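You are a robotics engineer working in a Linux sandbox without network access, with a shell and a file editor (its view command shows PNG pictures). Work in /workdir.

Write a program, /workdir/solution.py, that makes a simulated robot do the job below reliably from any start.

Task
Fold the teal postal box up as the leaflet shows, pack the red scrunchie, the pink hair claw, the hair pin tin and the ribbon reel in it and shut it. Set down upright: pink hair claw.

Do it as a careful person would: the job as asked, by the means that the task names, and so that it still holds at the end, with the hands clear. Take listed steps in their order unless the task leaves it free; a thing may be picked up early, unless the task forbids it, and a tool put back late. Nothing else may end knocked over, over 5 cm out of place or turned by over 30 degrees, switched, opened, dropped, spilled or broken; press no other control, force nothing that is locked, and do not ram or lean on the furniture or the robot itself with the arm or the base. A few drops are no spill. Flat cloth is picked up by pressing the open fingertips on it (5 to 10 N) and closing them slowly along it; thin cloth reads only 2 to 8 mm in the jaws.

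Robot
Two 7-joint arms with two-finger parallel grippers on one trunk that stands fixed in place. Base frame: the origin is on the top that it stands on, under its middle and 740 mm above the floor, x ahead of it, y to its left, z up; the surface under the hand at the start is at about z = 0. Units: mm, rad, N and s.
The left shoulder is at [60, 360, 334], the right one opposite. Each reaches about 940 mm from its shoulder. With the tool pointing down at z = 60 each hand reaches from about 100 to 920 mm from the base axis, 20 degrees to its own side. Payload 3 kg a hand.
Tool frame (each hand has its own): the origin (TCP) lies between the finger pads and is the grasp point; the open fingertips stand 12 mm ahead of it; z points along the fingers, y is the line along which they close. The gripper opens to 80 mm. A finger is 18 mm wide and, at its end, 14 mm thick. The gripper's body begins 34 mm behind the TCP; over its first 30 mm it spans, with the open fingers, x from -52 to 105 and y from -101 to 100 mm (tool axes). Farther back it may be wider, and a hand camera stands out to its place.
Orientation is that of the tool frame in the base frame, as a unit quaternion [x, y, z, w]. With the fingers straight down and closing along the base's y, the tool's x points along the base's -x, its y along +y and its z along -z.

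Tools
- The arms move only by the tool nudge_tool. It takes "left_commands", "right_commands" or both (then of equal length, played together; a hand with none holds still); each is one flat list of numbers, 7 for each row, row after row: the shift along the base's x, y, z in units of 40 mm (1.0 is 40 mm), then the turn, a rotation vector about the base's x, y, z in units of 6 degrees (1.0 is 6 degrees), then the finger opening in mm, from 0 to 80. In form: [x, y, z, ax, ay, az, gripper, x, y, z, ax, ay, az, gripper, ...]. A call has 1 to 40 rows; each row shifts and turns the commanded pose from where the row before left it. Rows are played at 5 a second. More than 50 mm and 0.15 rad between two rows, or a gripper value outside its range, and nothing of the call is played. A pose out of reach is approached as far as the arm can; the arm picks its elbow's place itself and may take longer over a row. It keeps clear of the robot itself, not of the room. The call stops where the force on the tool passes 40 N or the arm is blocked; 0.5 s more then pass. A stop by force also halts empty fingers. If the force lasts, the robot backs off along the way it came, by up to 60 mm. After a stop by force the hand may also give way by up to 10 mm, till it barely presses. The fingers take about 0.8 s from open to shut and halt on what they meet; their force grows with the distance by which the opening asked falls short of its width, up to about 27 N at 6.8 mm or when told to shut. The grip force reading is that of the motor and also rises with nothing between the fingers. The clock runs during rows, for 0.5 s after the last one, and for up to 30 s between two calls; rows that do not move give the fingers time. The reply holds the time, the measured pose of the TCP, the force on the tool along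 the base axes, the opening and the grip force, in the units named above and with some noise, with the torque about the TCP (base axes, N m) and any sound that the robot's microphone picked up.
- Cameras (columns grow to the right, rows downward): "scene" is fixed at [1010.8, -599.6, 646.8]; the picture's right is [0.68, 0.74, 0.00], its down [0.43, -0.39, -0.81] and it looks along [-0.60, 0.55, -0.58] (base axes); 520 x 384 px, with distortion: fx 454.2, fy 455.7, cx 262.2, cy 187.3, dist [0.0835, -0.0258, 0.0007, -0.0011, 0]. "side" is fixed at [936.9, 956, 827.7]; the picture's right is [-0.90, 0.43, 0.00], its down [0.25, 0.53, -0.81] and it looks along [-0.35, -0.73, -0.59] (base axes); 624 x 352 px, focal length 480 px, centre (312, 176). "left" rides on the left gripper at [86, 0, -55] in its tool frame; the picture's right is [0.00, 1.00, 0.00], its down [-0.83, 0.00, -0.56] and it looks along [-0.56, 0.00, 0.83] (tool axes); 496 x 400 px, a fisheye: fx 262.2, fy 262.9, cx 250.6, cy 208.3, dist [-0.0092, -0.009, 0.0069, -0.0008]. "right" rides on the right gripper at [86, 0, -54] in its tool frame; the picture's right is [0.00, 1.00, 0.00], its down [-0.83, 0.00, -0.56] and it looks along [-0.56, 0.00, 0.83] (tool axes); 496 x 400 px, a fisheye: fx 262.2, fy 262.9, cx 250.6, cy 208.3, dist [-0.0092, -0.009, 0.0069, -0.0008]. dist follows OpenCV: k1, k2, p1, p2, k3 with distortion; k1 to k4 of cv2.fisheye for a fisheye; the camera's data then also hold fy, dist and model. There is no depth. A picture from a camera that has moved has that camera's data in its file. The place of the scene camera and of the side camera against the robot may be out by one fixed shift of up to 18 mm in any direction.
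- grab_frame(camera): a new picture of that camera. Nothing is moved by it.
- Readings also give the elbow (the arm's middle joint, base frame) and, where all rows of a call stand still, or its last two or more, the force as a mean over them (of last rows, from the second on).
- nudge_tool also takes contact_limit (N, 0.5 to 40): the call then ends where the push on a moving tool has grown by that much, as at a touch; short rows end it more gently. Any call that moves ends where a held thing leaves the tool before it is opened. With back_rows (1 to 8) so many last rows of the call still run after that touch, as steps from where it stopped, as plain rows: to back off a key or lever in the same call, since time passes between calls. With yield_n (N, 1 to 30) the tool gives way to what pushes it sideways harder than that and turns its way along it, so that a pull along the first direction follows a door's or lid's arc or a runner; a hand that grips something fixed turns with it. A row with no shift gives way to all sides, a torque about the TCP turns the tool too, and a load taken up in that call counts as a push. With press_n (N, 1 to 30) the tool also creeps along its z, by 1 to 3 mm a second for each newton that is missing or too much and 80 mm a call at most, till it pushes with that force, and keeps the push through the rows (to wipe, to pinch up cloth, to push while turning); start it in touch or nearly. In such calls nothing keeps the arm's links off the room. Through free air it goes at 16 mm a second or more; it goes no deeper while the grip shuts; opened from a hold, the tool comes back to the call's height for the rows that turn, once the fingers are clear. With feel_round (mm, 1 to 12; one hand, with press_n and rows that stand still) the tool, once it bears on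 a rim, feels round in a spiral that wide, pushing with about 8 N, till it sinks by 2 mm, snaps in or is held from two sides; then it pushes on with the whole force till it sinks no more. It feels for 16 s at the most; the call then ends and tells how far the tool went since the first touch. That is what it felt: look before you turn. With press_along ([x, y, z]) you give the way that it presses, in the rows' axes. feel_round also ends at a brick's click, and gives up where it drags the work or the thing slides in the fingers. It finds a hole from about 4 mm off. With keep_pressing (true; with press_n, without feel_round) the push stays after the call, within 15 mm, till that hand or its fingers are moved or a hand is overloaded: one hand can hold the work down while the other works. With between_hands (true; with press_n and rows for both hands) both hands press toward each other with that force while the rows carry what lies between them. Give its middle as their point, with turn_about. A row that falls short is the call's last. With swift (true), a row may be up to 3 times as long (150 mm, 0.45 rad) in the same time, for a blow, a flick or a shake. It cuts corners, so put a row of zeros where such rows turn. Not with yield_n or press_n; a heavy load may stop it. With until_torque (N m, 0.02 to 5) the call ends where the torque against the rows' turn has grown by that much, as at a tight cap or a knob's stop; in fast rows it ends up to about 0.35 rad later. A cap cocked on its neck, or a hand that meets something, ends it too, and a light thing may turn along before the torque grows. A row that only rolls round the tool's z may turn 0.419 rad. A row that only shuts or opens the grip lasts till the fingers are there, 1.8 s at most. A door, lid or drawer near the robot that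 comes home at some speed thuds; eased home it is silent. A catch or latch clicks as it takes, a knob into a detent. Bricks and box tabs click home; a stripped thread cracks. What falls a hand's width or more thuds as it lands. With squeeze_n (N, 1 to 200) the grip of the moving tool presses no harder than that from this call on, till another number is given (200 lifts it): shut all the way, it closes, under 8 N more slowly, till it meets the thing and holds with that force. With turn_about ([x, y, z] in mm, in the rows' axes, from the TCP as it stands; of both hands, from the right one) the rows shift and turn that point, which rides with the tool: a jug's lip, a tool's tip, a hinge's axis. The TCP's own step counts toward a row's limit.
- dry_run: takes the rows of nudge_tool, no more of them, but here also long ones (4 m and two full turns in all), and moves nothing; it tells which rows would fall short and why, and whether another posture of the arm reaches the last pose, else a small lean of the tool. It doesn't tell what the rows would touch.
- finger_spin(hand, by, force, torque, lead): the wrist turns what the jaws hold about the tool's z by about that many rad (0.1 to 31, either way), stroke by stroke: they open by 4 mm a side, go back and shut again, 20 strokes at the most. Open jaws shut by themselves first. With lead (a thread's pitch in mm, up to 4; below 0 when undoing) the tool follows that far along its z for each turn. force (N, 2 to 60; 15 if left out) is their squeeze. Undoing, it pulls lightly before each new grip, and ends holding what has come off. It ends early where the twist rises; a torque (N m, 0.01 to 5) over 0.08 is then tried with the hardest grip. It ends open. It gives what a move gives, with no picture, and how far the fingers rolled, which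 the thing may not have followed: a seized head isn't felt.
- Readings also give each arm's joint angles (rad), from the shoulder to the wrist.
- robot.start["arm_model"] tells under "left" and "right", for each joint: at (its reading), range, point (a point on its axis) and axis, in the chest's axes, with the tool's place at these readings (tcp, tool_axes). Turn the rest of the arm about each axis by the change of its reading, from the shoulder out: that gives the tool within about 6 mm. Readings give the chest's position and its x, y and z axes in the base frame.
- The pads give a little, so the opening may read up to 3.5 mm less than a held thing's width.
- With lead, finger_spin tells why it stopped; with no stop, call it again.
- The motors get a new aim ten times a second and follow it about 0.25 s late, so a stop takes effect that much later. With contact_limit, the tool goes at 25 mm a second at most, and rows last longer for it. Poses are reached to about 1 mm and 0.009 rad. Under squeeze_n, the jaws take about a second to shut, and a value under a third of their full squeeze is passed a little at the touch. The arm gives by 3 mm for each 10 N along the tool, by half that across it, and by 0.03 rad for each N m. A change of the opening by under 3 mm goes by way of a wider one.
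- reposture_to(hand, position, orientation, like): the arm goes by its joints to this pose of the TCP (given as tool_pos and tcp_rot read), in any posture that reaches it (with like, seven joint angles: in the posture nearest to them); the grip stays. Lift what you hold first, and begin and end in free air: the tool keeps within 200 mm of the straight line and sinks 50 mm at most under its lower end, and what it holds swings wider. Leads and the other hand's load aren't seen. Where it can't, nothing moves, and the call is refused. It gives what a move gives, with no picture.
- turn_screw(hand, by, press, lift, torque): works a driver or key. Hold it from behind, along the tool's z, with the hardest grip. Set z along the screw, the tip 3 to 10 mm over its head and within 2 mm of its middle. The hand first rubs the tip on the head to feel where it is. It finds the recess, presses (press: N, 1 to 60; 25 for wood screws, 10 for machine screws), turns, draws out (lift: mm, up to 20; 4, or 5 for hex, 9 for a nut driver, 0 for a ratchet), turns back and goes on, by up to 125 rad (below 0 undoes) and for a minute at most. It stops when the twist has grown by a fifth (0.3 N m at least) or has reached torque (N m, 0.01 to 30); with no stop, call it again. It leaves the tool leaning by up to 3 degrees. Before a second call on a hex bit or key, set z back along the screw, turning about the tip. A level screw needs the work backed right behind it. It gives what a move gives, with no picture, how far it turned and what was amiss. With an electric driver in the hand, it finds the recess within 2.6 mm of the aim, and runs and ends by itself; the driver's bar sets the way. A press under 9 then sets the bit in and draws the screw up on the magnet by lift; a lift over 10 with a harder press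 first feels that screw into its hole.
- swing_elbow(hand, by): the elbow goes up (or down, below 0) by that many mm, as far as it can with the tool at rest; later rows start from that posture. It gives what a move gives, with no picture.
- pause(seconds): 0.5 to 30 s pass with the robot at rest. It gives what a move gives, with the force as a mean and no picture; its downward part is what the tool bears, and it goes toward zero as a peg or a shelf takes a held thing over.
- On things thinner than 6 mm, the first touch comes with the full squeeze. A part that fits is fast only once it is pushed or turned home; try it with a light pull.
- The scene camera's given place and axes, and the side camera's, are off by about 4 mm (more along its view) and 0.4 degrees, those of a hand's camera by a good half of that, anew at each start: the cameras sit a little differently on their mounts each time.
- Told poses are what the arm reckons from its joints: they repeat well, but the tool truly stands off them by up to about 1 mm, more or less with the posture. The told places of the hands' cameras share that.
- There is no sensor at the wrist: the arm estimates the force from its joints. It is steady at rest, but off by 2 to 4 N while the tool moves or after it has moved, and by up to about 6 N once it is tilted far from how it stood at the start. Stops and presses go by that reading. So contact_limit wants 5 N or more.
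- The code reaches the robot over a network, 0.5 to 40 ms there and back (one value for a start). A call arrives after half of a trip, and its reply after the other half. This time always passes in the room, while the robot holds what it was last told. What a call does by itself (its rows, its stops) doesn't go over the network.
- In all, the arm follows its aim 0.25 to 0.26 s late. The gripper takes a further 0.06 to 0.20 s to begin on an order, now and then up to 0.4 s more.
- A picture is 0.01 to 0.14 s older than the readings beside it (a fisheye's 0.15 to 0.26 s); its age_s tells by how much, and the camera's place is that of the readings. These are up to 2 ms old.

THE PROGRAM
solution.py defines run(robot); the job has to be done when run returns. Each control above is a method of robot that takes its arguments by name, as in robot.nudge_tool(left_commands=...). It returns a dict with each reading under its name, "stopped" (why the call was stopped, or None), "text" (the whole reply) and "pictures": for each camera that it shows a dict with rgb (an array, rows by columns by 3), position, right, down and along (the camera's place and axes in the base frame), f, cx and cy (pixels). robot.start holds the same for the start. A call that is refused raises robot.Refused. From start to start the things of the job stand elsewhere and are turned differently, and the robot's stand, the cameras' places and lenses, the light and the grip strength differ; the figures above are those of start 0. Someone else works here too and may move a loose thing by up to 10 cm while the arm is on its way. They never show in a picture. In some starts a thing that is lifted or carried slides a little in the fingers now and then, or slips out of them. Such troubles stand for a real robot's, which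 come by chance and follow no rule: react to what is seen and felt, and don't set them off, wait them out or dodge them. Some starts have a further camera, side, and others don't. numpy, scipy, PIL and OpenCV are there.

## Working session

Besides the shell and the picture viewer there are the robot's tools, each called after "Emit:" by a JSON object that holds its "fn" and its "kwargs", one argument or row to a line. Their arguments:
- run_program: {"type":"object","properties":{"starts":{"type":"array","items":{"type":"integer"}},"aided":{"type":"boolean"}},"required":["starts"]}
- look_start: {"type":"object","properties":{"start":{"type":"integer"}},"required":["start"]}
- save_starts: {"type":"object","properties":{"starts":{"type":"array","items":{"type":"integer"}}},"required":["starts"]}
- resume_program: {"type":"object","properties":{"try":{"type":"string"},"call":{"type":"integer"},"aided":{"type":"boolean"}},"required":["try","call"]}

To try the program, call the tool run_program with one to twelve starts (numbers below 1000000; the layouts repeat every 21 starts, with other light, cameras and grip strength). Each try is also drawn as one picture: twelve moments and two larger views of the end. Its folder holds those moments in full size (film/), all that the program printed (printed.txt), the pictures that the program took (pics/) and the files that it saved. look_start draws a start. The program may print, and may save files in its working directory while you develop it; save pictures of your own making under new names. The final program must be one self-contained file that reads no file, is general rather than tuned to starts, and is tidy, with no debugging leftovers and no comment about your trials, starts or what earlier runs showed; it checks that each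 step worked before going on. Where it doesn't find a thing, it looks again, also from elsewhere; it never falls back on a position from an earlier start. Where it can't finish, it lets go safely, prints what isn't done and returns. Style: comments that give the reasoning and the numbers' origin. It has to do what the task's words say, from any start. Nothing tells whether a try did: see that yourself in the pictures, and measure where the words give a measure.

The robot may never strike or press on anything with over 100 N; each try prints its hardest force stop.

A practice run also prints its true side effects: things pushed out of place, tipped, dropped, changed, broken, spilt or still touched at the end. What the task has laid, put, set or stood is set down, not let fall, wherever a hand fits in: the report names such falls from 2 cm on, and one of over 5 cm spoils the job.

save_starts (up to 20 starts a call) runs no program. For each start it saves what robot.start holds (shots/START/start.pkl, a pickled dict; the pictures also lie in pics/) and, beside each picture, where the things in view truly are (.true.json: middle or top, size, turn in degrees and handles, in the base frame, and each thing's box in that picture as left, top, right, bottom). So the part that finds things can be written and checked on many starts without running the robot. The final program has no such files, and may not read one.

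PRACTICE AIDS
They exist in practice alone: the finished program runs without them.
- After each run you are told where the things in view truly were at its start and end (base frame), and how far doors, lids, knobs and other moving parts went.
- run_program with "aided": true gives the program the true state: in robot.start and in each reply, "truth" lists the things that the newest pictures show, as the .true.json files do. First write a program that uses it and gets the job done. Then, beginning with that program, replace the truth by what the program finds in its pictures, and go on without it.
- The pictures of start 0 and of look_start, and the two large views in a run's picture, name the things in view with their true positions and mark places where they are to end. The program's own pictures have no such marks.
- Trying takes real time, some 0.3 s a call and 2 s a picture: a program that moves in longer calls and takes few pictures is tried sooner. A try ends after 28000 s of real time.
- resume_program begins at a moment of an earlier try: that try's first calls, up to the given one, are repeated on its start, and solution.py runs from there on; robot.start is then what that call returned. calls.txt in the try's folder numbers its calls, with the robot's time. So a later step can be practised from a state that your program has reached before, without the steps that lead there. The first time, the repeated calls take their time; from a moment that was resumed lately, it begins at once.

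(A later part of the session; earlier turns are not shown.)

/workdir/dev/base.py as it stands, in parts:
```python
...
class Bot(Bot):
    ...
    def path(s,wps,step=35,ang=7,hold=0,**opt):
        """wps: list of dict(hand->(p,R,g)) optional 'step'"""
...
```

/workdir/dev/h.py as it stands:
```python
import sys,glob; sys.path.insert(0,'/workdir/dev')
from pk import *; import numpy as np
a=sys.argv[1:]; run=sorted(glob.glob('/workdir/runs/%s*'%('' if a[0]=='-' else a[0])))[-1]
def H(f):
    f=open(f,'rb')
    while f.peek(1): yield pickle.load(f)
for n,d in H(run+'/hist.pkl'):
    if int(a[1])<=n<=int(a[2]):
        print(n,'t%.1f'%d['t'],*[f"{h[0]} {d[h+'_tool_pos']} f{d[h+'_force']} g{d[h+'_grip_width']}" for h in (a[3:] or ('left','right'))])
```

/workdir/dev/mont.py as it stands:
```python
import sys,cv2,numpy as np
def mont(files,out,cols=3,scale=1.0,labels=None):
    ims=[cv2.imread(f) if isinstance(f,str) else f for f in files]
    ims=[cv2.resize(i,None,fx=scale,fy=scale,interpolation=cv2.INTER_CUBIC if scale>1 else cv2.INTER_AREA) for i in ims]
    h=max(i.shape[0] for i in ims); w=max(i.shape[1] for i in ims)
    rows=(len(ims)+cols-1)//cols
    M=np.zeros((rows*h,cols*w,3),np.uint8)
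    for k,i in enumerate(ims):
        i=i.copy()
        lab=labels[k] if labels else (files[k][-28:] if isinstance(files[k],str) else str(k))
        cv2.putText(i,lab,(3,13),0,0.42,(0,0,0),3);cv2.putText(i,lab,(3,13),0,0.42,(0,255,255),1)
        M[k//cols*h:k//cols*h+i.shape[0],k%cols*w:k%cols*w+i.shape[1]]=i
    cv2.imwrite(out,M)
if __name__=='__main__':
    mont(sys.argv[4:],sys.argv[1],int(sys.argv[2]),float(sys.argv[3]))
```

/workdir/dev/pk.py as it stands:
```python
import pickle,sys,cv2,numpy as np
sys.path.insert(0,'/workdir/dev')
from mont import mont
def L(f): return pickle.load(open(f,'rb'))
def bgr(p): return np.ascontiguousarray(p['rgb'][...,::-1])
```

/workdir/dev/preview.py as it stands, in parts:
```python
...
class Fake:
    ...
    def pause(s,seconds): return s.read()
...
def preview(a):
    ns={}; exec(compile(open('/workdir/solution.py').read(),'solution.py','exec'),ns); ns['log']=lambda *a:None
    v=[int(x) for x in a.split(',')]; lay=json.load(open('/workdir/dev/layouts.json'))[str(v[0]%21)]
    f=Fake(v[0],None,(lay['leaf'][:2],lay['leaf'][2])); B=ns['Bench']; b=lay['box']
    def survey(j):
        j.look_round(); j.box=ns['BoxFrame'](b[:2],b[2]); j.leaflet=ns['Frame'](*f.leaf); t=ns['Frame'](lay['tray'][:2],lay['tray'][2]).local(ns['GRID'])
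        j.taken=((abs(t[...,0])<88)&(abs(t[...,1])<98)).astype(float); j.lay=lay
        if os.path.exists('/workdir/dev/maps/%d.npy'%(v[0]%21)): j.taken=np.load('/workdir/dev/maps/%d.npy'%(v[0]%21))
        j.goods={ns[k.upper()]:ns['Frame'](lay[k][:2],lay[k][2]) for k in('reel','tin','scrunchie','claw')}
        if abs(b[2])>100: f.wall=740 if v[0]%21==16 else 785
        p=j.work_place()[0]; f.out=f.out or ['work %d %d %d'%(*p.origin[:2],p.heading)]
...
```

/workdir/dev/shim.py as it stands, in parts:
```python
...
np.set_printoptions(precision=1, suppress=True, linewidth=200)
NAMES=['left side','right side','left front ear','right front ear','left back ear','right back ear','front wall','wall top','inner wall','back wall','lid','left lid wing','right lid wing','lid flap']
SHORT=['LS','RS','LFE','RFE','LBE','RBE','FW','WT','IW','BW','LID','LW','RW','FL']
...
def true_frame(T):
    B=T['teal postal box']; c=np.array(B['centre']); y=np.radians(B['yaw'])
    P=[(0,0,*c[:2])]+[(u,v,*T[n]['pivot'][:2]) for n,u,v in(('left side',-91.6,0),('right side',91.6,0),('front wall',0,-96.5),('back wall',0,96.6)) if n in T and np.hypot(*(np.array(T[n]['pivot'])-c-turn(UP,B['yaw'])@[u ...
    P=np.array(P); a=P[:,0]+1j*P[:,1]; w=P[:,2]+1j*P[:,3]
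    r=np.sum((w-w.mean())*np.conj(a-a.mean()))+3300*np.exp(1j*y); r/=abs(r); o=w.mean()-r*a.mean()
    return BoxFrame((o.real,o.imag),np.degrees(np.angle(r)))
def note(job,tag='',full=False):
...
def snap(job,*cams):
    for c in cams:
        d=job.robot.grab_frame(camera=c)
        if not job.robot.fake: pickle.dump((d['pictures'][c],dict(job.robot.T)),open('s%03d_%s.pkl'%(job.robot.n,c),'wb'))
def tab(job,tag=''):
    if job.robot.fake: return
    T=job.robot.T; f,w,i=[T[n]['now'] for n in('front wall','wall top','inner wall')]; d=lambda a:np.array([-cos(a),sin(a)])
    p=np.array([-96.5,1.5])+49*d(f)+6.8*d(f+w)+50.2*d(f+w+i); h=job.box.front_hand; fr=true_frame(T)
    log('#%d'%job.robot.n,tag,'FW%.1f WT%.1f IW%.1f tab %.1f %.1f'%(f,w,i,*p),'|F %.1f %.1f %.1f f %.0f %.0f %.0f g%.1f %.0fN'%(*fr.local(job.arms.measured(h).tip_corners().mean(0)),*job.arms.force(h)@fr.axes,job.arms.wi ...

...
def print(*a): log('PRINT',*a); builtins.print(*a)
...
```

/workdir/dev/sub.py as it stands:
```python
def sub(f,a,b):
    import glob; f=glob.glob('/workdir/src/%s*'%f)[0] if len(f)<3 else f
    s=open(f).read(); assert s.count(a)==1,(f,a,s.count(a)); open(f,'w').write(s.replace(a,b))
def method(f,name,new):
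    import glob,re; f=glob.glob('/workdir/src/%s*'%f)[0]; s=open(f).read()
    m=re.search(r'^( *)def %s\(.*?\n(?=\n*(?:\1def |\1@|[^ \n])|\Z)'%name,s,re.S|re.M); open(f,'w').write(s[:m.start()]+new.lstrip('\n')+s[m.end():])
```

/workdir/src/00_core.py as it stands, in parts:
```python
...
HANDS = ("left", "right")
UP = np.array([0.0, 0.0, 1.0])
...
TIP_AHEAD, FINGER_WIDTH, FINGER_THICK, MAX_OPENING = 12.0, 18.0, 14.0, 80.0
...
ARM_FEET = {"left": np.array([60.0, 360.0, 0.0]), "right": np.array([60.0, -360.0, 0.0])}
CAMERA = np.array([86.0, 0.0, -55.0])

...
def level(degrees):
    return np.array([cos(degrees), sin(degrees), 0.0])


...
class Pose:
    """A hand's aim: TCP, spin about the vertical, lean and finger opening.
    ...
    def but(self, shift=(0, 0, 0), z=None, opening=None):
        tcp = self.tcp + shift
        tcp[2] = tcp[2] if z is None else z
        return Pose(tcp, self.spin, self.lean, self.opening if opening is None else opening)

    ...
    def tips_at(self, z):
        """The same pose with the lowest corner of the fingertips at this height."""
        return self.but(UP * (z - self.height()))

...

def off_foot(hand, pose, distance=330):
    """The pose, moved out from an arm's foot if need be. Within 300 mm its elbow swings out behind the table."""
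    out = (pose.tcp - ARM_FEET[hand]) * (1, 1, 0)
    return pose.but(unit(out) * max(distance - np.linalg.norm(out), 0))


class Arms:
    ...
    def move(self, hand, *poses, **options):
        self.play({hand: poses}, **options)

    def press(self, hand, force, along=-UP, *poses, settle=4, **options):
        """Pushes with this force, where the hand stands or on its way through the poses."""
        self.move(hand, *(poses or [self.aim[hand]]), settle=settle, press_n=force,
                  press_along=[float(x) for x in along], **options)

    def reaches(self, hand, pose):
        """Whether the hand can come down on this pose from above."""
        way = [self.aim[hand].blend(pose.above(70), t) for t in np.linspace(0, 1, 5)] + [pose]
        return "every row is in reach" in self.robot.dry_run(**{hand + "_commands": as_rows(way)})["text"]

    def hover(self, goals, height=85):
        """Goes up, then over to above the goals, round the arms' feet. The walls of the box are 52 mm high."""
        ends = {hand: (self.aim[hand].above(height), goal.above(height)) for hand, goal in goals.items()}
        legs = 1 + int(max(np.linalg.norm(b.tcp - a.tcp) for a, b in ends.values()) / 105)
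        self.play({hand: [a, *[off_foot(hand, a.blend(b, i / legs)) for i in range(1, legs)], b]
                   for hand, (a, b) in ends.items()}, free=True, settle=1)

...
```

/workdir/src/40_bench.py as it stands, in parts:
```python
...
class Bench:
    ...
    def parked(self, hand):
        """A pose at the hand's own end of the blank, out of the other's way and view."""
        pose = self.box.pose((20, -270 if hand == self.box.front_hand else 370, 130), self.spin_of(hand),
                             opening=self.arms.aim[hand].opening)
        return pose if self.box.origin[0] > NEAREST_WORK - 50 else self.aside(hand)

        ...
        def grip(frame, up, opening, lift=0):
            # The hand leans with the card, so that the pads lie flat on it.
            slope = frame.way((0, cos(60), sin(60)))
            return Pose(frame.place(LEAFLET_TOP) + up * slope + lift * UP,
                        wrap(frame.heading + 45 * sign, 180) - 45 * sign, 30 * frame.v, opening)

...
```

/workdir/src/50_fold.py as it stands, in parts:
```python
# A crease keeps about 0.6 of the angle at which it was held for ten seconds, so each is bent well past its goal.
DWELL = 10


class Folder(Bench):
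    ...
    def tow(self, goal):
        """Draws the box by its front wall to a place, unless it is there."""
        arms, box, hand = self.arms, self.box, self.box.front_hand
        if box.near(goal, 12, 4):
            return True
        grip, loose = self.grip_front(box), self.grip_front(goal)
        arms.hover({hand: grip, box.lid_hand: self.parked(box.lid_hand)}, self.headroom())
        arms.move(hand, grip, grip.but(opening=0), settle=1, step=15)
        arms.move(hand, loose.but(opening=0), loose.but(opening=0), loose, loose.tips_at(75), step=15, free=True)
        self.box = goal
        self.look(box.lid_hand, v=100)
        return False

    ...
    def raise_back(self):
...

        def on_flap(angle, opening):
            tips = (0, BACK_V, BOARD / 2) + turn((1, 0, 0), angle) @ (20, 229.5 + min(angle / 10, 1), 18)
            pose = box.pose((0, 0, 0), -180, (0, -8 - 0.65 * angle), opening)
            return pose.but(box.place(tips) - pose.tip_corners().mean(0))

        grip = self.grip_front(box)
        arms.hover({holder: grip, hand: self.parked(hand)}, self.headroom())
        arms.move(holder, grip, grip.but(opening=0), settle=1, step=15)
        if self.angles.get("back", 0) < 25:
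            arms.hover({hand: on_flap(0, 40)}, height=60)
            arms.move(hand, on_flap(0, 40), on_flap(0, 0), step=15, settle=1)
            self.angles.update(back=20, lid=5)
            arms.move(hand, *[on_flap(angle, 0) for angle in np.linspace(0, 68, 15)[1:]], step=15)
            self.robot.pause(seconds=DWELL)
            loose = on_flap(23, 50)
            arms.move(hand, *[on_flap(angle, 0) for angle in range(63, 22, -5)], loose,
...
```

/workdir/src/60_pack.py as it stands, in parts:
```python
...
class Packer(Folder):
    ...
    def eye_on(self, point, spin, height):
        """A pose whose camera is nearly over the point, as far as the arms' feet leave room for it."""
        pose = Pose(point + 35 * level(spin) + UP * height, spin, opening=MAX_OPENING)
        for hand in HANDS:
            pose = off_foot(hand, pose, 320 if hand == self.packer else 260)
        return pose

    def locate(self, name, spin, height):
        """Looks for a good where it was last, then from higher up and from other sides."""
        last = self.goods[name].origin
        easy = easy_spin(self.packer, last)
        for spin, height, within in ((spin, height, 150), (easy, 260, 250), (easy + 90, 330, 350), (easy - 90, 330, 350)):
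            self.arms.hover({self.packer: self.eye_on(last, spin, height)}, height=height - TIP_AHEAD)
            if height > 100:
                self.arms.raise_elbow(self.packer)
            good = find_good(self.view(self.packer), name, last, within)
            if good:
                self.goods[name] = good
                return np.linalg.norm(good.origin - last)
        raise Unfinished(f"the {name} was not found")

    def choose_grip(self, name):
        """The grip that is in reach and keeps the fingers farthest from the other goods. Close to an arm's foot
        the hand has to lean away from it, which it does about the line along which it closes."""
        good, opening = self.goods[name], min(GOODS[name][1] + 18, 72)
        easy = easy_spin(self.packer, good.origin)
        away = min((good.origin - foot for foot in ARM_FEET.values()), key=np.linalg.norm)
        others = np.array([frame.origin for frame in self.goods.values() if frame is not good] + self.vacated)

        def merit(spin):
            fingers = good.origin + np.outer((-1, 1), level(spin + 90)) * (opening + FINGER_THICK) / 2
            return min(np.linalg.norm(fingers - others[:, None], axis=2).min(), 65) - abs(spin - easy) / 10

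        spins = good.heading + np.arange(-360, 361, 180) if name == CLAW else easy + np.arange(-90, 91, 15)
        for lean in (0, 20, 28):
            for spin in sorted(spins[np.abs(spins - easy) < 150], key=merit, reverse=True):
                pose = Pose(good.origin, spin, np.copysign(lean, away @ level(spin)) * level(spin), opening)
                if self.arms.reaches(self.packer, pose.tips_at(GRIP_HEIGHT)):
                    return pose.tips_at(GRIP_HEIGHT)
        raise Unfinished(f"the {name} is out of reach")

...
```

```bash
cd /workdir && python3 - <<'E'
import sys; sys.path.insert(0,'dev')
from sub import *
sub('00','''CAMERA = np''','''POLE = np.array([-70.0, 0.0, 0.0])  # it stands between the arms
CAMERA = np''')
sub('00','''def off_foot(hand, pose, distance=330):
    """The pose, moved out from an arm's foot if need be. Within 300 mm its elbow swings out behind the table."""
    out = (pose.tcp - ARM_FEET[hand]) * (1, 1, 0)
''','''def kept_off(foot, pose, distance=330):
    """The pose, moved out from a foot if need be. Within 300 mm of its own, an arm swings out behind the table."""
    out = (pose.tcp - foot) * (1, 1, 0)
''')
sub('00','off_foot(hand, a.blend','kept_off(ARM_FEET[hand], a.blend')
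sub('60','''        """A pose whose camera is nearly over the point, as far as the arms' feet leave room for it."""
        pose = Pose(point + 35 * level(spin) + UP * height, spin, opening=MAX_OPENING)
        for hand in HANDS:
            pose = off_foot(hand, pose, 320 if hand == self.packer else 260)
        return pose
''','''        """A pose whose camera is nearly over the point, as far as the arms' feet and the pole leave room for it."""
        pose = Pose(point + 35 * level(spin) + UP * height, spin, opening=MAX_OPENING)
        for hand in 3 * HANDS:
            pose = kept_off(POLE, kept_off(ARM_FEET[hand], pose, 320 if hand == self.packer else 260), 210)
        return pose
''')
sub('60','''            self.arms.hover({self.packer: self.eye_on(last, spin, height)}, height=height - TIP_AHEAD)
''','''            eye = self.eye_on(last, spin, height)
            if not self.arms.reaches(self.packer, eye):
                continue
            self.arms.hover({self.packer: eye}, height=height - TIP_AHEAD)
''')
sub('60','''        away = min((good.origin - foot for foot in ARM_FEET.values()), key=np.linalg.norm)
''','''        away = self.box.origin - good.origin
''')
sub('60','''Close to an arm's foot
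        the hand has to lean away from it,''','''Close to the robot
        the hand has to lean away from it,''')
import glob
from pk import *
for r in ('082_start0','082_start16','078_start5','078_start2'):
    print(r,[(f[-14:-4].strip('/')[:4],L(f)[1]['wall top']['now']) for f in sorted(glob.glob('runs/%s/s*t.pkl'%r))[-32::3]])
E
grep -n off_foot -r src dev; sed -n 160,186p runs/082_start0/calls.txt | tr '\n' ';'; python3 dev/h.py 082_start0 160 182 right
```

```text
082_start0 [('s111', -0.0), ('s134', -0.3), ('s190', 85.0), ('s220', 84.9), ('s251', 84.8), ('s287', 81.9), ('s295', 81.9), ('s311', 81.9), ('s326', 81.9), ('s341', 81.9), ('s367', 81.5)]
082_start16 [('s078', 0.0), ('s106', 0.0), ('s130', 0.0), ('s153', -0.3), ('s215', 90.2), ('s236', 90.2), ('s261', 90.2), ('s293', 90.1), ('s330', 89.1), ('s338', 89.1), ('s353', 89.1)]
078_start5 [('s051', -0.0), ('s081', -0.0), ('s100', -0.0), ('s137', 5.6), ('s190', 84.6), ('s220', 84.5), ('s245', 84.4), ('s279', 84.3), ('s304', 84.2), ('s322', 81.2), ('s327', 81.2)]
078_start2 [('s217', 87.7), ('s247', 87.6), ('s272', 87.5), ('s298', 85.6), ('s303', 85.6), ('s317', 85.6), ('s332', 85.6), ('s347', 85.6), ('s369', 85.6), ('s381', 85.6), ('s411', 84.7)]
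160 356.7 s nudge_tool;161 357.8 s nudge_tool;162 359.0 s nudge_tool;163 360.1 s nudge_tool;164 361.4 s nudge_tool;165 363.1 s nudge_tool;166 364.9 s nudge_tool;167 366.3 s nudge_tool;168 367.2 s nudge_tool;169 368.9 s nudge_tool;170 369.6 s nudge_tool;171 370.5 s nudge_tool;172 372.0 s nudge_tool;173 373.6 s nudge_tool;174 376.7 s nudge_tool;175 379.8 s nudge_tool;176 381.1 s nudge_tool;177 382.7 s nudge_tool;178 385.8 s nudge_tool;179 387.1 s nudge_tool;180 388.9 s nudge_tool;181 390.2 s nudge_tool;182 392.3 s nudge_tool;183 395.0 s nudge_tool;184 398.5 s nudge_tool;185 401.8 s nudge_tool;186 401.8 s grab_frame;160 t356.7 r [574.9, -47.2, 38.7] f[0.5, -0.6, 3.7] g36.8
161 t357.8 r [574.9, -47.2, 38.6] f[1.2, -0.9, 4.4] g37.0
162 t359.0 r [574.9, -47.1, 38.6] f[1.7, -1.2, 4.0] g37.0
163 t360.1 r [574.8, -47.2, 38.5] f[1.4, -1.0, 3.6] g37.0
164 t361.4 r [574.8, -47.1, 38.5] f[2.0, -1.2, 3.4] g37.0
165 t363.1 r [574.8, -47.2, 38.5] f[2.3, -1.6, 3.2] g37.0
166 t364.9 r [575.3, -52.7, 32.9] f[1.7, 1.5, 13.3] g25.3
167 t366.3 r [576.8, -56.4, 30.2] f[-1.9, -16.2, 13.0] g14.5
168 t367.2 r [576.9, -58.3, 28.9] f[5.5, -0.5, 7.9] g12.0
169 t368.9 r [576.9, -58.7, 27.7] f[3.5, -7.3, 9.3] g9.0
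170 t369.6 r [576.9, -58.7, 27.5] f[5.7, -0.2, 7.2] g9.0
171 t370.5 r [576.7, -58.8, 27.5] f[0.1, -0.8, 1.6] g9.2
172 t372.0 r [578.6, -59.1, 22.0] f[-0.1, -5.0, 13.8] g9.2
173 t373.6 r [579.2, -58.7, 20.5] f[-6.4, -8.9, 30.3] g9.2
174 t376.7 r [581.3, -58.5, 19.9] f[0.4, -7.4, 27.4] g9.2
175 t379.8 r [581.9, -58.4, 18.8] f[-0.9, -7.9, 31.0] g9.4
176 t381.1 r [580.8, -58.1, 18.6] f[2.8, -5.1, 21.0] g16.3
177 t382.7 r [581.1, -57.8, 17.9] f[-1.5, -8.4, 31.1] g16.3
178 t385.8 r [581.1, -57.5, 17.8] f[-3.6, -5.9, 31.4] g16.3
179 t387.1 r [577.0, -58.6, 27.0] f[2.0, 0.4, -0.2] g16.3
180 t388.9 r [577.0, -58.4, 26.9] f[1.4, 0.9, 0.8] g16.3
181 t390.2 r [576.7, -58.1, 82.4] f[2.7, -1.0, 1.6] g30.4
182 t392.3 r [493.9, -60.4, 97.3] f[1.4, -1.5, 0.9] g40.5
```

```bash
cd /workdir && (python3 dev/state 082_start0 368; cat <<'E'
    job.robot.strict=False; snap(job,'left'); job.box=box=true_frame(job.robot.T)
    def st(t): snap(job,F); tab(job,t); note(job,'')
    for v,f,d in ((-93,20,2),(-93,30,10)):
        p=box.pose((0,v-4,0),90,opening=80)
        a.hover({F:p,K:job.parked(K)}); a.move(F,p.tips_at(56)); a.press(F,f,settle=10); st('pressed'); job.robot.pause(seconds=d); st('dwelt')
        a.move(F,p.tips_at(80),free=True); st('off')
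    job.robot.pause(seconds=20); st('later')
E
) | sh dev/mk
```

```text
(no output)
```

Emit:
{"fn": "resume_program", "kwargs": {
  "try": "082_start0",
  "call": 369,
  "aided": true
}}

```text
start 0: the program ran to its end; ended at 836 s after 19 calls; force stops 1, the hardest at 40 N; side effects: none; picture: runs/083_start0/film.png
truly, at the start (base frame, mm): teal postal box middle [460.0, 44.0, 2.0], turned -23.0 degrees; red scrunchie middle [477.0, -258.0, 14.0], its own corners [[499.0, -275.0, 14.0], [497.0, -239.0, 13.0], [453.0, -241.0, 13.0], [454.0, -274.0, 14.0]], 71% lying open; teal postal box inside top [461.0, 46.0, 3.0], turned -23.0 degrees; pink hair claw middle [476.0, -340.0, 19.0], turned 90.0 degrees; hair pin tin middle [386.0, -340.0, 14.0], turned 90.0 degrees; ribbon reel middle [387.0, -258.0, 15.0], turned 90.0 degrees; teal postal box right side middle [567.0, -2.0, 2.0], turned to 0.0 degrees (shut 90.0, open 0.0); teal postal box front wall middle [412.0, -67.0, 2.0], turned to -0.0 degrees (shut 90.0, open 0.0); teal postal box right front ear middle [518.0, -114.0, 2.0], turned to -0.0 degrees (shut 90.0, open 0.0); teal postal box wall top middle [401.0, -93.0, 2.0], turned to -0.0 degrees (shut 90.0, open 0.0); order tray middle [431.0, -299.0, 6.0], turned 90.0 degrees; teal postal box inner wall middle [390.0, -118.0, 2.0], turned to 0.0 degrees (shut 90.0, open 0.0); teal postal box left side middle [353.0, 90.0, 2.0], turned to 0.0 degrees (shut 90.0, open 0.0); teal postal box back wall middle [508.0, 156.0, 2.0], turned to -0.0 degrees (shut 90.0, open 0.0); teal postal box right back ear middle [614.0, 109.0, 2.0], turned to 0.0 degrees (shut 90.0, open 0.0); teal postal box left front ear middle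 [305.0, -22.0, 2.0], turned to -0.0 degrees (shut 90.0, open 0.0)
truly, at the end (base frame, mm): teal postal box middle [528.0, -37.0, 2.0], turned 5.0 degrees; red scrunchie middle [570.0, -76.0, 12.0], its own corners [[584.0, -52.0, 13.0], [548.0, -58.0, 12.0], [556.0, -102.0, 12.0], [590.0, -97.0, 12.0]], 71% lying open; teal postal box inside top [528.0, -36.0, 3.0], turned 5.0 degrees; pink hair claw middle [496.0, -80.0, 18.0], turned 50.0 degrees; hair pin tin middle [560.0, 0.0, 13.0], turned 92.0 degrees; ribbon reel middle [489.0, -5.0, 14.0], turned -178.0 degrees; teal postal box wall top middle [536.0, -130.0, 51.0], turned to 86.7 degrees (shut 90.0, open 0.0); teal postal box lid flap middle [535.0, -122.0, 38.0], turned to 88.8 degrees (shut 90.0, open 0.0); teal postal box front wall middle [536.0, -134.0, 26.0], turned to 89.4 degrees (shut 90.0, open 0.0); teal postal box inner wall middle [536.0, -127.0, 27.0], turned to 92.4 degrees (shut 90.0, open 0.0); teal postal box left front ear middle [474.0, -136.0, 26.0], turned to 89.6 degrees (shut 90.0, open 0.0); teal postal box right front ear middle [598.0, -125.0, 26.0], turned to 89.6 degrees (shut 90.0, open 0.0); teal postal box lid middle [527.0, -30.0, 54.0], turned to 90.2 degrees (shut 90.0, open 0.0); teal postal box left lid wing middle [442.0, -42.0, 35.0], turned to 94.6 degrees (shut 90.0, open 0.0); teal postal box right lid wing middle [613.0, -26.0, 35.0], turned to 92.4 degrees (shut 90.0, open 0.0); teal postal box left side middle [436.0, -46.0, 26.0], turned to 89.5 degrees (shut 90.0, open 0.0)
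truly, parts that move: teal postal box right side turns from 90 (shut) to 0 (open) degrees: 0 at the start, 0 to 139.9 on the way, 89.5 at the end; teal postal box front wall turns from 90 (shut) to 0 (open) degrees: -0 at the start, -0.1 to 90.6 on the way, 89.4 at the end; teal postal box right front ear turns from 90 (shut) to 0 (open) degrees: -0 at the start, -11.1 to 147.6 on the way, 89.6 at the end; teal postal box wall top turns from 90 (shut) to 0 (open) degrees: -0 at the start, -0.4 to 88.2 on the way, 86.7 at the end; teal postal box inner wall turns from 90 (shut) to 0 (open) degrees: 0 at the start, 0 to 123.7 on the way, 92.4 at the end; teal postal box left side turns from 90 (shut) to 0 (open) degrees: 0 at the start, 0 to 138.8 on the way, 89.5 at the end; teal postal box back wall turns from 90 (shut) to 0 (open) degrees: -0 at the start, -0.7 to 88 on the way, 88 at the end; teal postal box right back ear turns from 90 (shut) to 0 (open) degrees: 0 at the start, -11 to 148.8 on the way, 90 at the end
```

```bash
cd /workdir && sh dev/log - 60
```

```text
== 083_start0
#5 pressed FW90.5 WT84.9 IW95.6 tab -90.2 0.9 |F 0.1 -96.1 52.4 f -3 1 20 g79.8 0N
#5 t796  box 527 -38 5.3 LS90 RS90 LFE90 RFE90 FW90 WT85 IW96 BW87 LID92 LW95 RW92 FL86 |F 0 -96 52.4 f -3 1 20 g80 |K 23 370 129.0 f -2 0 -0 g80
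#7 dwelt FW90.5 WT84.9 IW95.6 tab -90.2 0.9 |F -0.1 -96.1 52.4 f -3 1 20 g79.8 0N
#7 t796  box 527 -38 5.2  |F -0 -96 52.4 f -3 1 20 g80 |K 22 370 129.0 f -2 0 -0 g80
#9 off FW89.4 WT83.8 IW95.3 tab -88.9 1.1 |F -1.7 -99.3 71.2 f 2 1 -0 g80.0 0N
#9 t800  box 527 -38 5.0 FW89 WT84 FL88 |F -2 -99 71.2 f 2 1 -0 g80 |K 21 369 128.8 f -2 1 0 g80
#13 pressed FW90.5 WT88.0 IW92.5 tab -90.2 0.5 |F 0.0 -96.6 52.1 f -8 -3 30 g80.0 0N
#13 t804  box 527 -38 5.0 FW90 WT88 IW92 LID91 |F 0 -97 52.1 f -8 -3 30 g80 |K 20 368 130.6 f -2 1 -1 g80
#15 dwelt FW90.5 WT88.1 IW92.5 tab -90.2 0.5 |F -0.8 -96.5 52.1 f -8 -3 29 g80.0 0N
#15 t804  box 528 -38 5.1  |F -1 -97 52.1 f -8 -3 29 g80 |K 20 368 130.6 f -2 1 -1 g80
#17 off FW89.4 WT86.7 IW92.4 tab -88.9 0.8 |F -1.9 -99.4 68.3 f 0 2 -0 g80.0 0N
#17 t815  box 528 -38 4.9 FW89 WT87 FL89 |F -2 -99 68.3 f 0 2 -0 g80 |K 19 368 130.3 f -2 1 -0 g80
#19 later FW89.4 WT86.7 IW92.4 tab -88.9 0.8 |F -1.9 -99.4 68.3 f 0 2 -0 g80.0 0N
#19 t815  box 528 -38 4.9  |F -2 -99 68.3 f 0 2 -0 g80 |K 19 368 130.3 f -2 1 -0 g80
```

```bash
cd /workdir && python3 - <<'E'
import sys; sys.path.insert(0,'dev')
from sub import *
sub('50','''        arms.move(hand, grip, grip.but(opening=0), settle=1, step=15)
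        arms.move(hand, loose.but(opening=0), loose.but(opening=0), loose, loose.tips_at(75), step=15, free=True)
''','''        arms.move(hand, grip, grip.but(opening=WALL_PINCH), settle=4, step=15)
        there = loose.but(opening=WALL_PINCH)
        arms.move(hand, there, there, loose, loose.tips_at(75), step=15, free=True)
''')
sub('50','arms.move(holder, grip, grip.but(opening=0), settle=1, step=15)','arms.move(holder, grip, grip.but(opening=WALL_PINCH), settle=1, step=15)')
sub('50','''DWELL = 10
''','''DWELL = 10
WALL_PINCH = 5  # an opening that holds the 9.5 mm front wall with 15 N; the full squeeze skews its rim
''')
import json
for k,v in sorted(json.load(open('dev/layouts.json')).items(),key=lambda x:int(x[0])): print(k,v['box'],v['leaf'],[round(x) for x in v['tray']])
E
sh dev/mk < tmp/body
```

```text
0 [460.0, 44.0, -23.0] [177.0, 85.0, 94.0] [431, -299, 90]
1 [465.0, 89.0, -25.0] [167.0, 66.0, 93.0] [449, -260, 89]
2 [70.0, -178.0, 177.0] [470.0, -99.0, -98.0] [142, 186, -83]
3 [458.0, 33.0, -3.0] [195.0, 17.0, 92.0] [429, -267, 95]
5 [462.0, 61.0, 10.0] [189.0, 64.0, 95.0] [440, -266, 90]
6 [65.0, -174.0, -175.0] [408.0, -185.0, -81.0] [143, 173, -90]
7 [178.0, -178.0, 171.0] [484.0, -72.0, -85.0] [136, 176, -82]
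8 [536.0, 65.0, -48.0] [331.0, 374.0, 49.0] [279, -88, 45]
9 [480.0, 69.0, -8.0] [190.0, 50.0, 88.0] [452, -295, 89]
12 [430.0, 73.0, -6.0] [173.0, -47.0, 87.0] [420, -282, 98]
16 [52.0, -193.0, 178.0] [390.0, -84.0, -106.0] [102, 144, -91]
19 [490.0, -102.0, 48.0] [169.0, -220.0, 136.0] [649, -401, 118]
```

Emit:
{"fn": "run_program", "kwargs": {
  "starts": [37,6,11,13],
  "aided": true
}}

```text
start 37: the program ran to its end; ended at 999 s after 488 calls; force stops 2, the hardest at 40 N; side effects: none; picture: runs/084_start37/film.png
truly, at the start (base frame, mm): teal postal box middle [52.0, -193.0, 2.0], turned 178.0 degrees; red scrunchie middle [56.0, 104.0, 14.0], its own corners [[34.0, 121.0, 14.0], [36.0, 85.0, 13.0], [80.0, 87.0, 13.0], [79.0, 120.0, 14.0]], 71% lying open; teal postal box inside top [52.0, -195.0, 3.0], turned 178.0 degrees; pink hair claw middle [57.0, 186.0, 19.0], turned -91.0 degrees; hair pin tin middle [147.0, 185.0, 14.0], turned -91.0 degrees; ribbon reel middle [146.0, 103.0, 15.0], turned -91.0 degrees; box leaflet middle [390.0, -84.0, 133.0], turned -106.0 degrees
truly, at the end (base frame, mm): teal postal box middle [429.0, -491.0, 2.0], turned 180.0 degrees; red scrunchie middle [463.0, -449.0, 12.0], its own corners [[476.0, -424.0, 13.0], [441.0, -434.0, 13.0], [450.0, -476.0, 12.0], [483.0, -469.0, 12.0]], 72% lying open; teal postal box inside top [429.0, -493.0, 3.0], turned 180.0 degrees; ribbon reel middle [392.0, -523.0, 14.0], turned -162.0 degrees; box leaflet middle [389.0, -83.0, 133.0], turned -106.0 degrees; teal postal box wall top middle [429.0, -397.0, 51.0], turned to 82.0 degrees (shut 90.0, open 0.0); teal postal box left front ear middle [492.0, -398.0, 26.0], turned to 89.6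 degrees (shut 90.0, open 0.0); teal postal box front wall middle [429.0, -394.0, 26.0], turned to 89.5 degrees (shut 90.0, open 0.0); teal postal box inner wall middle [429.0, -401.0, 27.0], turned to 97.1 degrees (shut 90.0, open 0.0)
truly, parts that move: teal postal box left front ear turns from 90 (shut) to 0 (open) degrees: -0 at the start, -17.8 to 148 on the way, 89.6 at the end; teal postal box left side turns from 90 (shut) to 0 (open) degrees: 0 at the start, -0.1 to 142.5 on the way, 89.6 at the end; teal postal box left back ear turns from 90 (shut) to 0 (open) degrees: 0 at the start, -17.8 to 149.1 on the way, 89.9 at the end; teal postal box back wall turns from 90 (shut) to 0 (open) degrees: -0 at the start, -0.7 to 88.1 on the way, 87.5 at the end; teal postal box front wall turns from 90 (shut) to 0 (open) degrees: -0 at the start, -0.1 to 90.6 on the way, 89.5 at the end; teal postal box wall top turns from 90 (shut) to 0 (open) degrees: -0 at the start, -0.4 to 88.1 on the way, 82 at the end; teal postal box inner wall turns from 90 (shut) to 0 (open) degrees: 0 at the start, 0 to 122.3 on the way, 97.1 at the end; teal postal box right side turns from 90 (shut) to 0 (open) degrees: 0 at the start, 0 to 138.5 on the way, 89.6 at the end
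packing the pink hair claw: stopped in row 2 (right hand): the arm was blocked (arm near the robot's body); the commanded pose is now the measured one

start 6: the program ran to its end; ended at 858 s after 338 calls; force stops 3, the hardest at 40 N; side effects: none; picture: runs/084_start6/film.png
truly, at the start (base frame, mm): teal postal box middle [65.0, -174.0, 2.0], turned -175.0 degrees; red scrunchie middle [98.0, 132.0, 14.0], its own corners [[76.0, 148.0, 14.0], [79.0, 112.0, 13.0], [122.0, 114.0, 13.0], [121.0, 148.0, 14.0]], 72% lying open; teal postal box inside top [66.0, -176.0, 3.0], turned -175.0 degrees; pink hair claw middle [98.0, 214.0, 19.0], turned -90.0 degrees; hair pin tin middle [188.0, 214.0, 14.0], turned -90.0 degrees; ribbon reel middle [188.0, 132.0, 15.0], turned -90.0 degrees; box leaflet middle [408.0, -185.0, 133.0], turned -81.0 degrees
truly, at the end (base frame, mm): teal postal box middle [478.0, 26.0, 2.0], turned 179.0 degrees; red scrunchie middle [93.0, 132.0, 14.0], its own corners [[69.0, 148.0, 14.0], [73.0, 112.0, 13.0], [117.0, 116.0, 13.0], [115.0, 149.0, 14.0]], 71% lying open; teal postal box inside top [478.0, 25.0, 3.0], turned 179.0 degrees; pink hair claw middle [90.0, 214.0, 19.0], turned -89.0 degrees; hair pin tin middle [180.0, 217.0, 14.0], turned -89.0 degrees; ribbon reel middle [182.0, 135.0, 15.0], turned -89.0 degrees; teal postal box lid flap middle [472.0, -291.0, 92.0], turned to 63.9 degrees (shut 90.0, open 0.0); teal postal box wall top middle [480.0, 120.0, 51.0], turned to 86.6 degrees (shut 90.0, open 0.0); teal postal box left lid wing middle [560.0, -202.0, 57.0], turned to 92.6 degrees (shut 90.0, open 0.0); teal postal box right back ear middle [413.0, -68.0, 26.0], turned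 to 85.6 degrees (shut 90.0, open 0.0); teal postal box left back ear middle [541.0, -73.0, 26.0], turned to 80.4 degrees (shut 90.0, open 0.0); teal postal box right side middle [387.0, 28.0, 26.0], turned to 90.9 degrees (shut 90.0, open 0.0); teal postal box left side middle [570.0, 25.0, 26.0], turned to 89.1 degrees (shut 90.0, open 0.0); teal postal box lid middle [474.0, -204.0, 38.0], turned to 17.9 degrees (shut 90.0, open 0.0); teal postal box right lid wing middle [388.0, -199.0, 57.0], turned to 94.2 degrees (shut 90.0, open 0.0); teal postal box inner wall middle [480.0, 116.0, 27.0], turned to 92.5 degrees (shut 90.0, open 0.0)
truly, parts that move: teal postal box left side turns from 90 (shut) to 0 (open) degrees: 0 at the start, -0.2 to 142.1 on the way, 89.1 at the end; teal postal box left back ear turns from 90 (shut) to 0 (open) degrees: 0 at the start, -16.8 to 148.3 on the way, 80.4 at the end; teal postal box left front ear turns from 90 (shut) to 0 (open) degrees: -0 at the start, -16.8 to 147.5 on the way, 89.6 at the end; teal postal box left lid wing turns from 90 (shut) to 0 (open) degrees: 0 at the start, 0 to 155.5 on the way, 92.6 at the end; teal postal box back wall turns from 90 (shut) to 0 (open) degrees: -0 at the start, -1.5 to 2.7 on the way, 2.7 at the end; teal postal box front wall turns from 90 (shut) to 0 (open) degrees: -0 at the start, -1.2 to 90.6 on the way, 89.4 at the end; teal postal box wall top turns from 90 (shut) to 0 (open) degrees: -0 at the start, -0.3 to 98.8 on the way, 86.6 at the end; teal postal box inner wall turns from 90 (shut) to 0 (open) degrees: 0 at the start, 0 to 109 on the way, 92.5 at the end
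FAILED raising the back wall did not work

start 11: the program ran to its end; ended at 828 s after 330 calls; force stops 2, the hardest at 42 N; side effects: none; picture: runs/084_start11/film.png
truly, at the start (base frame, mm): teal postal box middle [503.0, 98.0, 2.0], turned 25.0 degrees; red scrunchie middle [484.0, -251.0, 14.0], its own corners [[504.0, -271.0, 14.0], [506.0, -235.0, 13.0], [463.0, -231.0, 13.0], [459.0, -264.0, 14.0]], 71% lying open; teal postal box inside top [502.0, 100.0, 3.0], turned 25.0 degrees; pink hair claw middle [472.0, -332.0, 19.0], turned 82.0 degrees; hair pin tin middle [383.0, -319.0, 14.0], turned 82.0 degrees; ribbon reel middle [395.0, -238.0, 15.0], turned 82.0 degrees; teal postal box front wall middle [555.0, -11.0, 2.0], turned to -0.0 degrees (shut 90.0, open 0.0); teal postal box wall top middle [567.0, -36.0, 2.0], turned to -0.0 degrees (shut 90.0, open 0.0); teal postal box right front ear middle [660.0, 37.0, 2.0], turned to -0.0 degrees (shut 90.0, open 0.0); teal postal box right side middle [608.0, 148.0, 2.0], turned to 0.0 degrees (shut 90.0, open 0.0); teal postal box inner wall middle [578.0, -61.0, 2.0], turned to 0.0 degrees (shut 90.0, open 0.0); teal postal box left front ear middle [450.0, -62.0, 2.0], turned to -0.0 degrees (shut 90.0, open 0.0); teal postal box left side middle [398.0, 49.0, 2.0], turned to 0.0 degrees (shut 90.0, open 0.0); teal postal box back wall middle [451.0, 208.0, 2.0], turned to -0.0 degrees (shut 90.0, open 0.0); teal postal box right back ear middle [556.0, 257.0, 2.0], turned to 0.0 degrees (shut 90.0, open 0.0); teal postal box left back ear middle [346.0, 158.0, 2.0], turned to 0.0 degrees (shut 90.0, open 0.0)
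truly, at the end (base frame, mm): teal postal box middle [526.0, -33.0, 2.0], turned 3.0 degrees; red scrunchie middle [484.0, -251.0, 14.0], its own corners [[504.0, -271.0, 14.0], [506.0, -235.0, 13.0], [463.0, -231.0, 13.0], [459.0, -264.0, 14.0]], 71% lying open; teal postal box inside top [526.0, -31.0, 3.0], turned 3.0 degrees; pink hair claw middle [472.0, -332.0, 19.0], turned 82.0 degrees; hair pin tin middle [383.0, -319.0, 14.0], turned 82.0 degrees; ribbon reel middle [395.0, -238.0, 15.0], turned 82.0 degrees; teal postal box lid flap middle [510.0, 283.0, 93.0], turned to 64.0 degrees (shut 90.0, open 0.0); teal postal box wall top middle [531.0, -127.0, 51.0], turned to 87.8 degrees (shut 90.0, open 0.0); teal postal box right lid wing middle [601.0, 197.0, 58.0], turned to 92.4 degrees (shut 90.0, open 0.0); teal postal box left back ear middle [457.0, 59.0, 26.0], turned to 86.1 degrees (shut 90.0, open 0.0); teal postal box right back ear middle [586.0, 68.0, 26.0], turned to 80.9 degrees (shut 90.0, open 0.0); teal postal box left side middle [435.0, -38.0, 26.0], turned to 90.2 degrees (shut 90.0, open 0.0); teal postal box right side middle [618.0, -29.0, 26.0], turned to 89.1 degrees (shut 90.0, open 0.0); teal postal box lid middle [514.0, 197.0, 39.0], turned to 18.0 degrees (shut 90.0, open 0.0); teal postal box left lid wing middle [429.0, 189.0, 58.0], turned to 94.2 degrees (shut 90.0, open 0.0); teal postal box inner wall middle [530.0, -123.0, 27.0], turned to 91.4 degrees (shut 90.0, open 0.0)
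truly, parts that move: teal postal box front wall turns from 90 (shut) to 0 (open) degrees: -0 at the start, -1.4 to 90.5 on the way, 89.4 at the end; teal postal box wall top turns from 90 (shut) to 0 (open) degrees: -0 at the start, -0.4 to 97.5 on the way, 87.8 at the end; teal postal box right front ear turns from 90 (shut) to 0 (open) degrees: -0 at the start, -14.5 to 147.7 on the way, 89.6 at the end; teal postal box right side turns from 90 (shut) to 0 (open) degrees: 0 at the start, 0 to 141.5 on the way, 89.1 at the end; teal postal box inner wall turns from 90 (shut) to 0 (open) degrees: 0 at the start, 0 to 108.2 on the way, 91.4 at the end; teal postal box left front ear turns from 90 (shut) to 0 (open) degrees: -0 at the start, -0.7 to 147.9 on the way, 89.6 at the end; teal postal box left side turns from 90 (shut) to 0 (open) degrees: 0 at the start, 0 to 138.6 on the way, 90.2 at the end; teal postal box back wall turns from 90 (shut) to 0 (open) degrees: -0 at the start, -2.1 to 0.4 on the way, -0.1 at the end
raising the far side: stopped in row 6 (right hand): the force on the tool passed its limit at 42 N (the readings are from after the stop); the commanded pose is now the measured one
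FAILED raising the back wall did not work

start 13: the program ran to its end; ended at 727 s after 311 calls; force stops 2, the hardest at 45 N; side effects: none; picture: runs/084_start13/film.png
truly, at the start (base frame, mm): teal postal box middle [537.0, 45.0, 2.0], turned -7.0 degrees; red scrunchie middle [489.0, -246.0, 14.0], its own corners [[508.0, -266.0, 14.0], [511.0, -230.0, 13.0], [468.0, -225.0, 13.0], [463.0, -259.0, 14.0]], 69% lying open; teal postal box inside top [537.0, 46.0, 3.0], turned -7.0 degrees; pink hair claw middle [476.0, -327.0, 19.0], turned 81.0 degrees; hair pin tin middle [387.0, -313.0, 14.0], turned 81.0 degrees; ribbon reel middle [400.0, -232.0, 15.0], turned 81.0 degrees; teal postal box right front ear middle [636.0, -92.0, 2.0], turned to -0.0 degrees (shut 90.0, open 0.0); teal postal box right side middle [652.0, 30.0, 2.0], turned to -0.0 degrees (shut 90.0, open 0.0); teal postal box front wall middle [521.0, -76.0, 2.0], turned to -0.0 degrees (shut 90.0, open 0.0); teal postal box wall top middle [517.0, -103.0, 2.0], turned to -0.0 degrees (shut 90.0, open 0.0); teal postal box inner wall middle [514.0, -130.0, 2.0], turned to 0.0 degrees (shut 90.0, open 0.0); order tray middle [438.0, -280.0, 6.0], turned 81.0 degrees; teal postal box left front ear middle [406.0, -62.0, 2.0], turned to -0.0 degrees (shut 90.0, open 0.0); teal postal box left side middle [421.0, 60.0, 2.0], turned to 0.0 degrees (shut 90.0, open 0.0); teal postal box right back ear middle [667.0, 149.0, 2.0], turned to 0.0 degrees (shut 90.0, open 0.0); teal postal box back wall middle [552.0, 165.0, 2.0], turned to -0.0 degrees (shut 90.0, open 0.0)
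truly, at the end (base frame, mm): teal postal box middle [522.0, -42.0, 2.0], turned -2.0 degrees; red scrunchie middle [489.0, -246.0, 14.0], its own corners [[508.0, -266.0, 14.0], [511.0, -230.0, 13.0], [468.0, -225.0, 13.0], [463.0, -259.0, 14.0]], 69% lying open; teal postal box inside top [523.0, -40.0, 3.0], turned -2.0 degrees; pink hair claw middle [476.0, -327.0, 19.0], turned 81.0 degrees; hair pin tin middle [387.0, -313.0, 14.0], turned 81.0 degrees; ribbon reel middle [400.0, -232.0, 15.0], turned 81.0 degrees; teal postal box lid flap middle [533.0, 275.0, 77.0], turned to 84.4 degrees (shut 90.0, open 0.0); teal postal box wall top middle [519.0, -135.0, 51.0], turned to 86.4 degrees (shut 90.0, open 0.0); teal postal box right back ear middle [590.0, 50.0, 26.0], turned to 88.3 degrees (shut 90.0, open 0.0); teal postal box left back ear middle [462.0, 53.0, 26.0], turned to 89.9 degrees (shut 90.0, open 0.0); teal postal box right lid wing middle [616.0, 186.0, 50.0], turned to 92.2 degrees (shut 90.0, open 0.0); teal postal box right side middle [614.0, -45.0, 26.0], turned to 89.1 degrees (shut 90.0, open 0.0); teal postal box left side middle [431.0, -39.0, 26.0], turned to 90.3 degrees (shut 90.0, open 0.0); teal postal box lid middle [530.0, 191.0, 31.0], turned to 12.7 degrees (shut 90.0, open 0.0); teal postal box inner wall middle [520.0, -132.0, 27.0], turned to 92.7 degrees (shut 90.0, open 0.0); teal postal box left lid wing middle [445.0, 192.0, 50.0], turned to 95.2 degrees (shut 90.0, open 0.0)
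truly, parts that move: teal postal box right front ear turns from 90 (shut) to 0 (open) degrees: -0 at the start, -13.4 to 147.9 on the way, 89.6 at the end; teal postal box right side turns from 90 (shut) to 0 (open) degrees: -0 at the start, -0 to 141 on the way, 89.1 at the end; teal postal box front wall turns from 90 (shut) to 0 (open) degrees: -0 at the start, -0.1 to 90.6 on the way, 89.4 at the end; teal postal box wall top turns from 90 (shut) to 0 (open) degrees: -0 at the start, -0.3 to 97.8 on the way, 86.4 at the end; teal postal box inner wall turns from 90 (shut) to 0 (open) degrees: 0 at the start, 0 to 107.5 on the way, 92.7 at the end; teal postal box left front ear turns from 90 (shut) to 0 (open) degrees: -0 at the start, -0.7 to 147.3 on the way, 89.6 at the end; teal postal box left side turns from 90 (shut) to 0 (open) degrees: 0 at the start, 0 to 139.4 on the way, 90.3 at the end; teal postal box right back ear turns from 90 (shut) to 0 (open) degrees: 0 at the start, -13.3 to 148.6 on the way, 88.3 at the end
raising the back wall: stopped in row 3 (left hand): the force on the tool passed its limit at 45 N (the readings are from after the stop); the commanded pose is now the measured one
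FAILED raising the back wall did not work
```

```bash
cd /workdir && sed -i 's/grep -v "would fall short/grep -v "^  elbow\\|would fall short/' dev/brief; sh dev/brief | head -90
```

```text
== 084_start11
l13:blank  @521,46 l20:blank  @519,51 g34:side 0/0 
STOP 48 stopped in row 6 (right hand): the force on the tool passed its limit at 42 N
l52:nsist  @517,51 g54:side 22/22 l64:side 84/84 @517,51 g68:side 1/-0 g85:side 32/29 l92:side 82/82 @521,51 g95: l108:ear 83/79 ear 84/79 @518,51 g111: 
STOP 117 stopped in row 38 (right hand): the force on the tool passed its limit at 40 N
l129:ear 83/80 ear 0/-1 @528,40 g132: l143:ear 87/80 ear 104/86 @528,39 g146: g163:inner 14/10 
TXT 186 heard: click, click
l199:tow  @524,-33 g203:wing 0/0 g220:wing 26/25 l229:wing 94/94 @528,-30 g233:wing 1/1 g250:wing 24/24 
#260 t579 look:fold_wing 0.76 box 527 -32 3.1 err 2.4 -5.0 0.7 wing 97/93
g264:flap 2/0 g276:flap 21/18 l286:flap 74/79 @526,-31 l300:back 7/2 @526,-33 l314:back 6/2 @527,-35 l329:back 6/4 @526,-36 
PRINT FAILED raising the back wall did not work
#330 t827 end real 1124 box 526 -33 2.9 LS90 RS89 LFE90 RFE90 LBE86 RBE81 FW89 WT88 IW91 BW4 LID18 LW94 RW92 FL64 |F 1 38 252.4 f -1 -1 -1 g80 |K 21 368 244.6 f
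== 084_start13
l13:blank  @529,50 g28:side 0/0 
STOP 38 stopped in row 2 (left hand): the force on the tool passed its limit at 40 N
g47:side 35/37 l54:side 84/84 @527,49 g58:side 0/-0 g75:side 30/29 l82:side 83/83 @528,49 g85: l98:ear 84/79 ear 84/79 @526,53 g101: l118:ear 87/85 ear 88/87 @525,50 g121: g138:inner 12/12 
TXT 161 heard: click, click
l174:tow  @524,-30 g178:wing 0/0 g190:wing 0/0 l193:wing 1/0 @524,-28 g197:wing 0/0 g214:wing 28/28 l223:wing 96/95 @526,-29 g227:wing 0/2 g239:wing 21/21 l248:wing 96/92 @524,-27 g252:flap 2/0 g264:flap 21/19 l274:flap 74/79 @525,-29 l288:back 12/3 @527,-31 
STOP 292 stopped in row 3 (left hand): the force on the tool passed its limit at 45 N
l296:nsist  @525,-44 l310:back 0/3 @523,-45 
PRINT FAILED raising the back wall did not work
#311 t726 end real 983 box 522 -42 -1.9 LS90 RS89 LFE90 RFE90 LBE90 RBE88 FW89 WT86 IW93 BW3 LID13 LW95 RW92 FL84 |F 3 38 251.1 f -0 -1 1 g80 |K 24 368 244.6 f
== 084_start37
l36:blank  @426,-50 l43:blank  @427,-48 g58:side 0/0 
STOP 73 stopped in row 2 (right hand): the force on the tool passed its limit at 40 N
g77:side 21/21 l84:side 85/85 @422,-46 g88:side 1/0 g105:side 31/28 l113:side 81/82 @425,-47 g116: l129:ear 84/79 ear 84/79 @422,-47 g132: l149:ear 91/85 ear 88/86 @422,-46 g152: g179:inner 15/18 
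TXT 201 heard: click, click
l212:tow  @431,31 g216:wing 0/0 g228:wing 0/0 l231:wing 1/0 @433,28 g235:wing 0/0 g252:wing 23/23 l262:wing 95/96 @435,29 g266:wing 0/2 g283:wing 28/28 l293:wing 97/93 @431,27 g297:flap 2/0 
STOP 302 stopped in row 8 (right hand): the force on the tool passed its limit at 40 N
g311:flap 21/18 l321:flap 77/80 @431,29 l336:back 38/33 @429,30 l338:back 37/32 @430,32 342:reel 346:reel 
STOP 352 stopped in row 5 (right hand): the force on the tool changed by as much as was asked; the commanded pose now lies on the row's line, as far along as th
356:reel 360:tin 364:tin 
STOP 370 stopped in row 5 (right hand): the force on the tool changed by as much as was asked; the commanded pose now lies on the row's line, as far along as th
374:tin 379:scrun 384:scrun 395:scrun 400:claw 405:claw 
STOP 409 stopped in row 2 (right hand): the arm was blocked (arm near the robot's body)
415:claw 420:claw 432:claw 436:claw 446:claw l448:back 37/32 @432,30 
lid search 90.0
l465:_shut  @432,23 
lid search 90.0
l475:place  @432,-490 
#488 t999 end real 1330 box 429 -491 0.1 LS90 RS90 LFE90 RFE90 LBE90 RBE90 FW90 WT82 IW97 BW87 LID94 LW93 RW95 FL85 |F 91 -716 416.4 f -4 -1 1 g80 |K 92 -265 41
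== 084_start6
l36:blank  @479,-48 g51:side 0/0 
#68 t140 glance:raise_side 0.83 box 470 -44 -177.9 err -6.3 -3.8 -0.2 side 31/35
l75:side 83/84 @476,-47 g79:side 1/0 
STOP 84 stopped in row 9 (right hand): the force on the tool passed its limit at 40 N
g98:side 29/25 l105:side 81/82 @485,-50 g108: 
STOP 117 stopped in row 6 (right hand): the force on the tool passed its limit at 40 N
l123:ear 84/79 ear 84/79 @484,-48 g126: 
STOP 132 stopped in row 39 (left hand): the force on the tool passed its limit at 40 N
l144:ear 87/79 ear 0/-1 @492,-39 g147: l158:ear 88/79 ear 96/86 @492,-37 g161: g178:inner 11/9 
TXT 199 heard: click, click
l212:tow  @480,31 g216:wing 0/1 g233:wing 26/26 l243:wing 93/94 @481,29 g247:wing 0/2 g259:wing 23/22 l268:wing 97/93 @480,30 g272:flap 3/0 g284:flap 21/18 l294:flap 81/79 @480,24 l308:back 8/1 @481,26 l322:back 9/2 @480,28 l337:back 8/4 @479,29 
PRINT FAILED raising the back wall did not work
#338 t858 end real 1140 box 478 26 -1.0 LS89 RS91 LFE90 RFE90 LBE80 RBE86 FW89 WT87 IW92 BW4 LID18 LW93 RW94 FL64 |F 1 38 252.4 f 0 0 1 g79 |K 20 368 244.7 f 0
```

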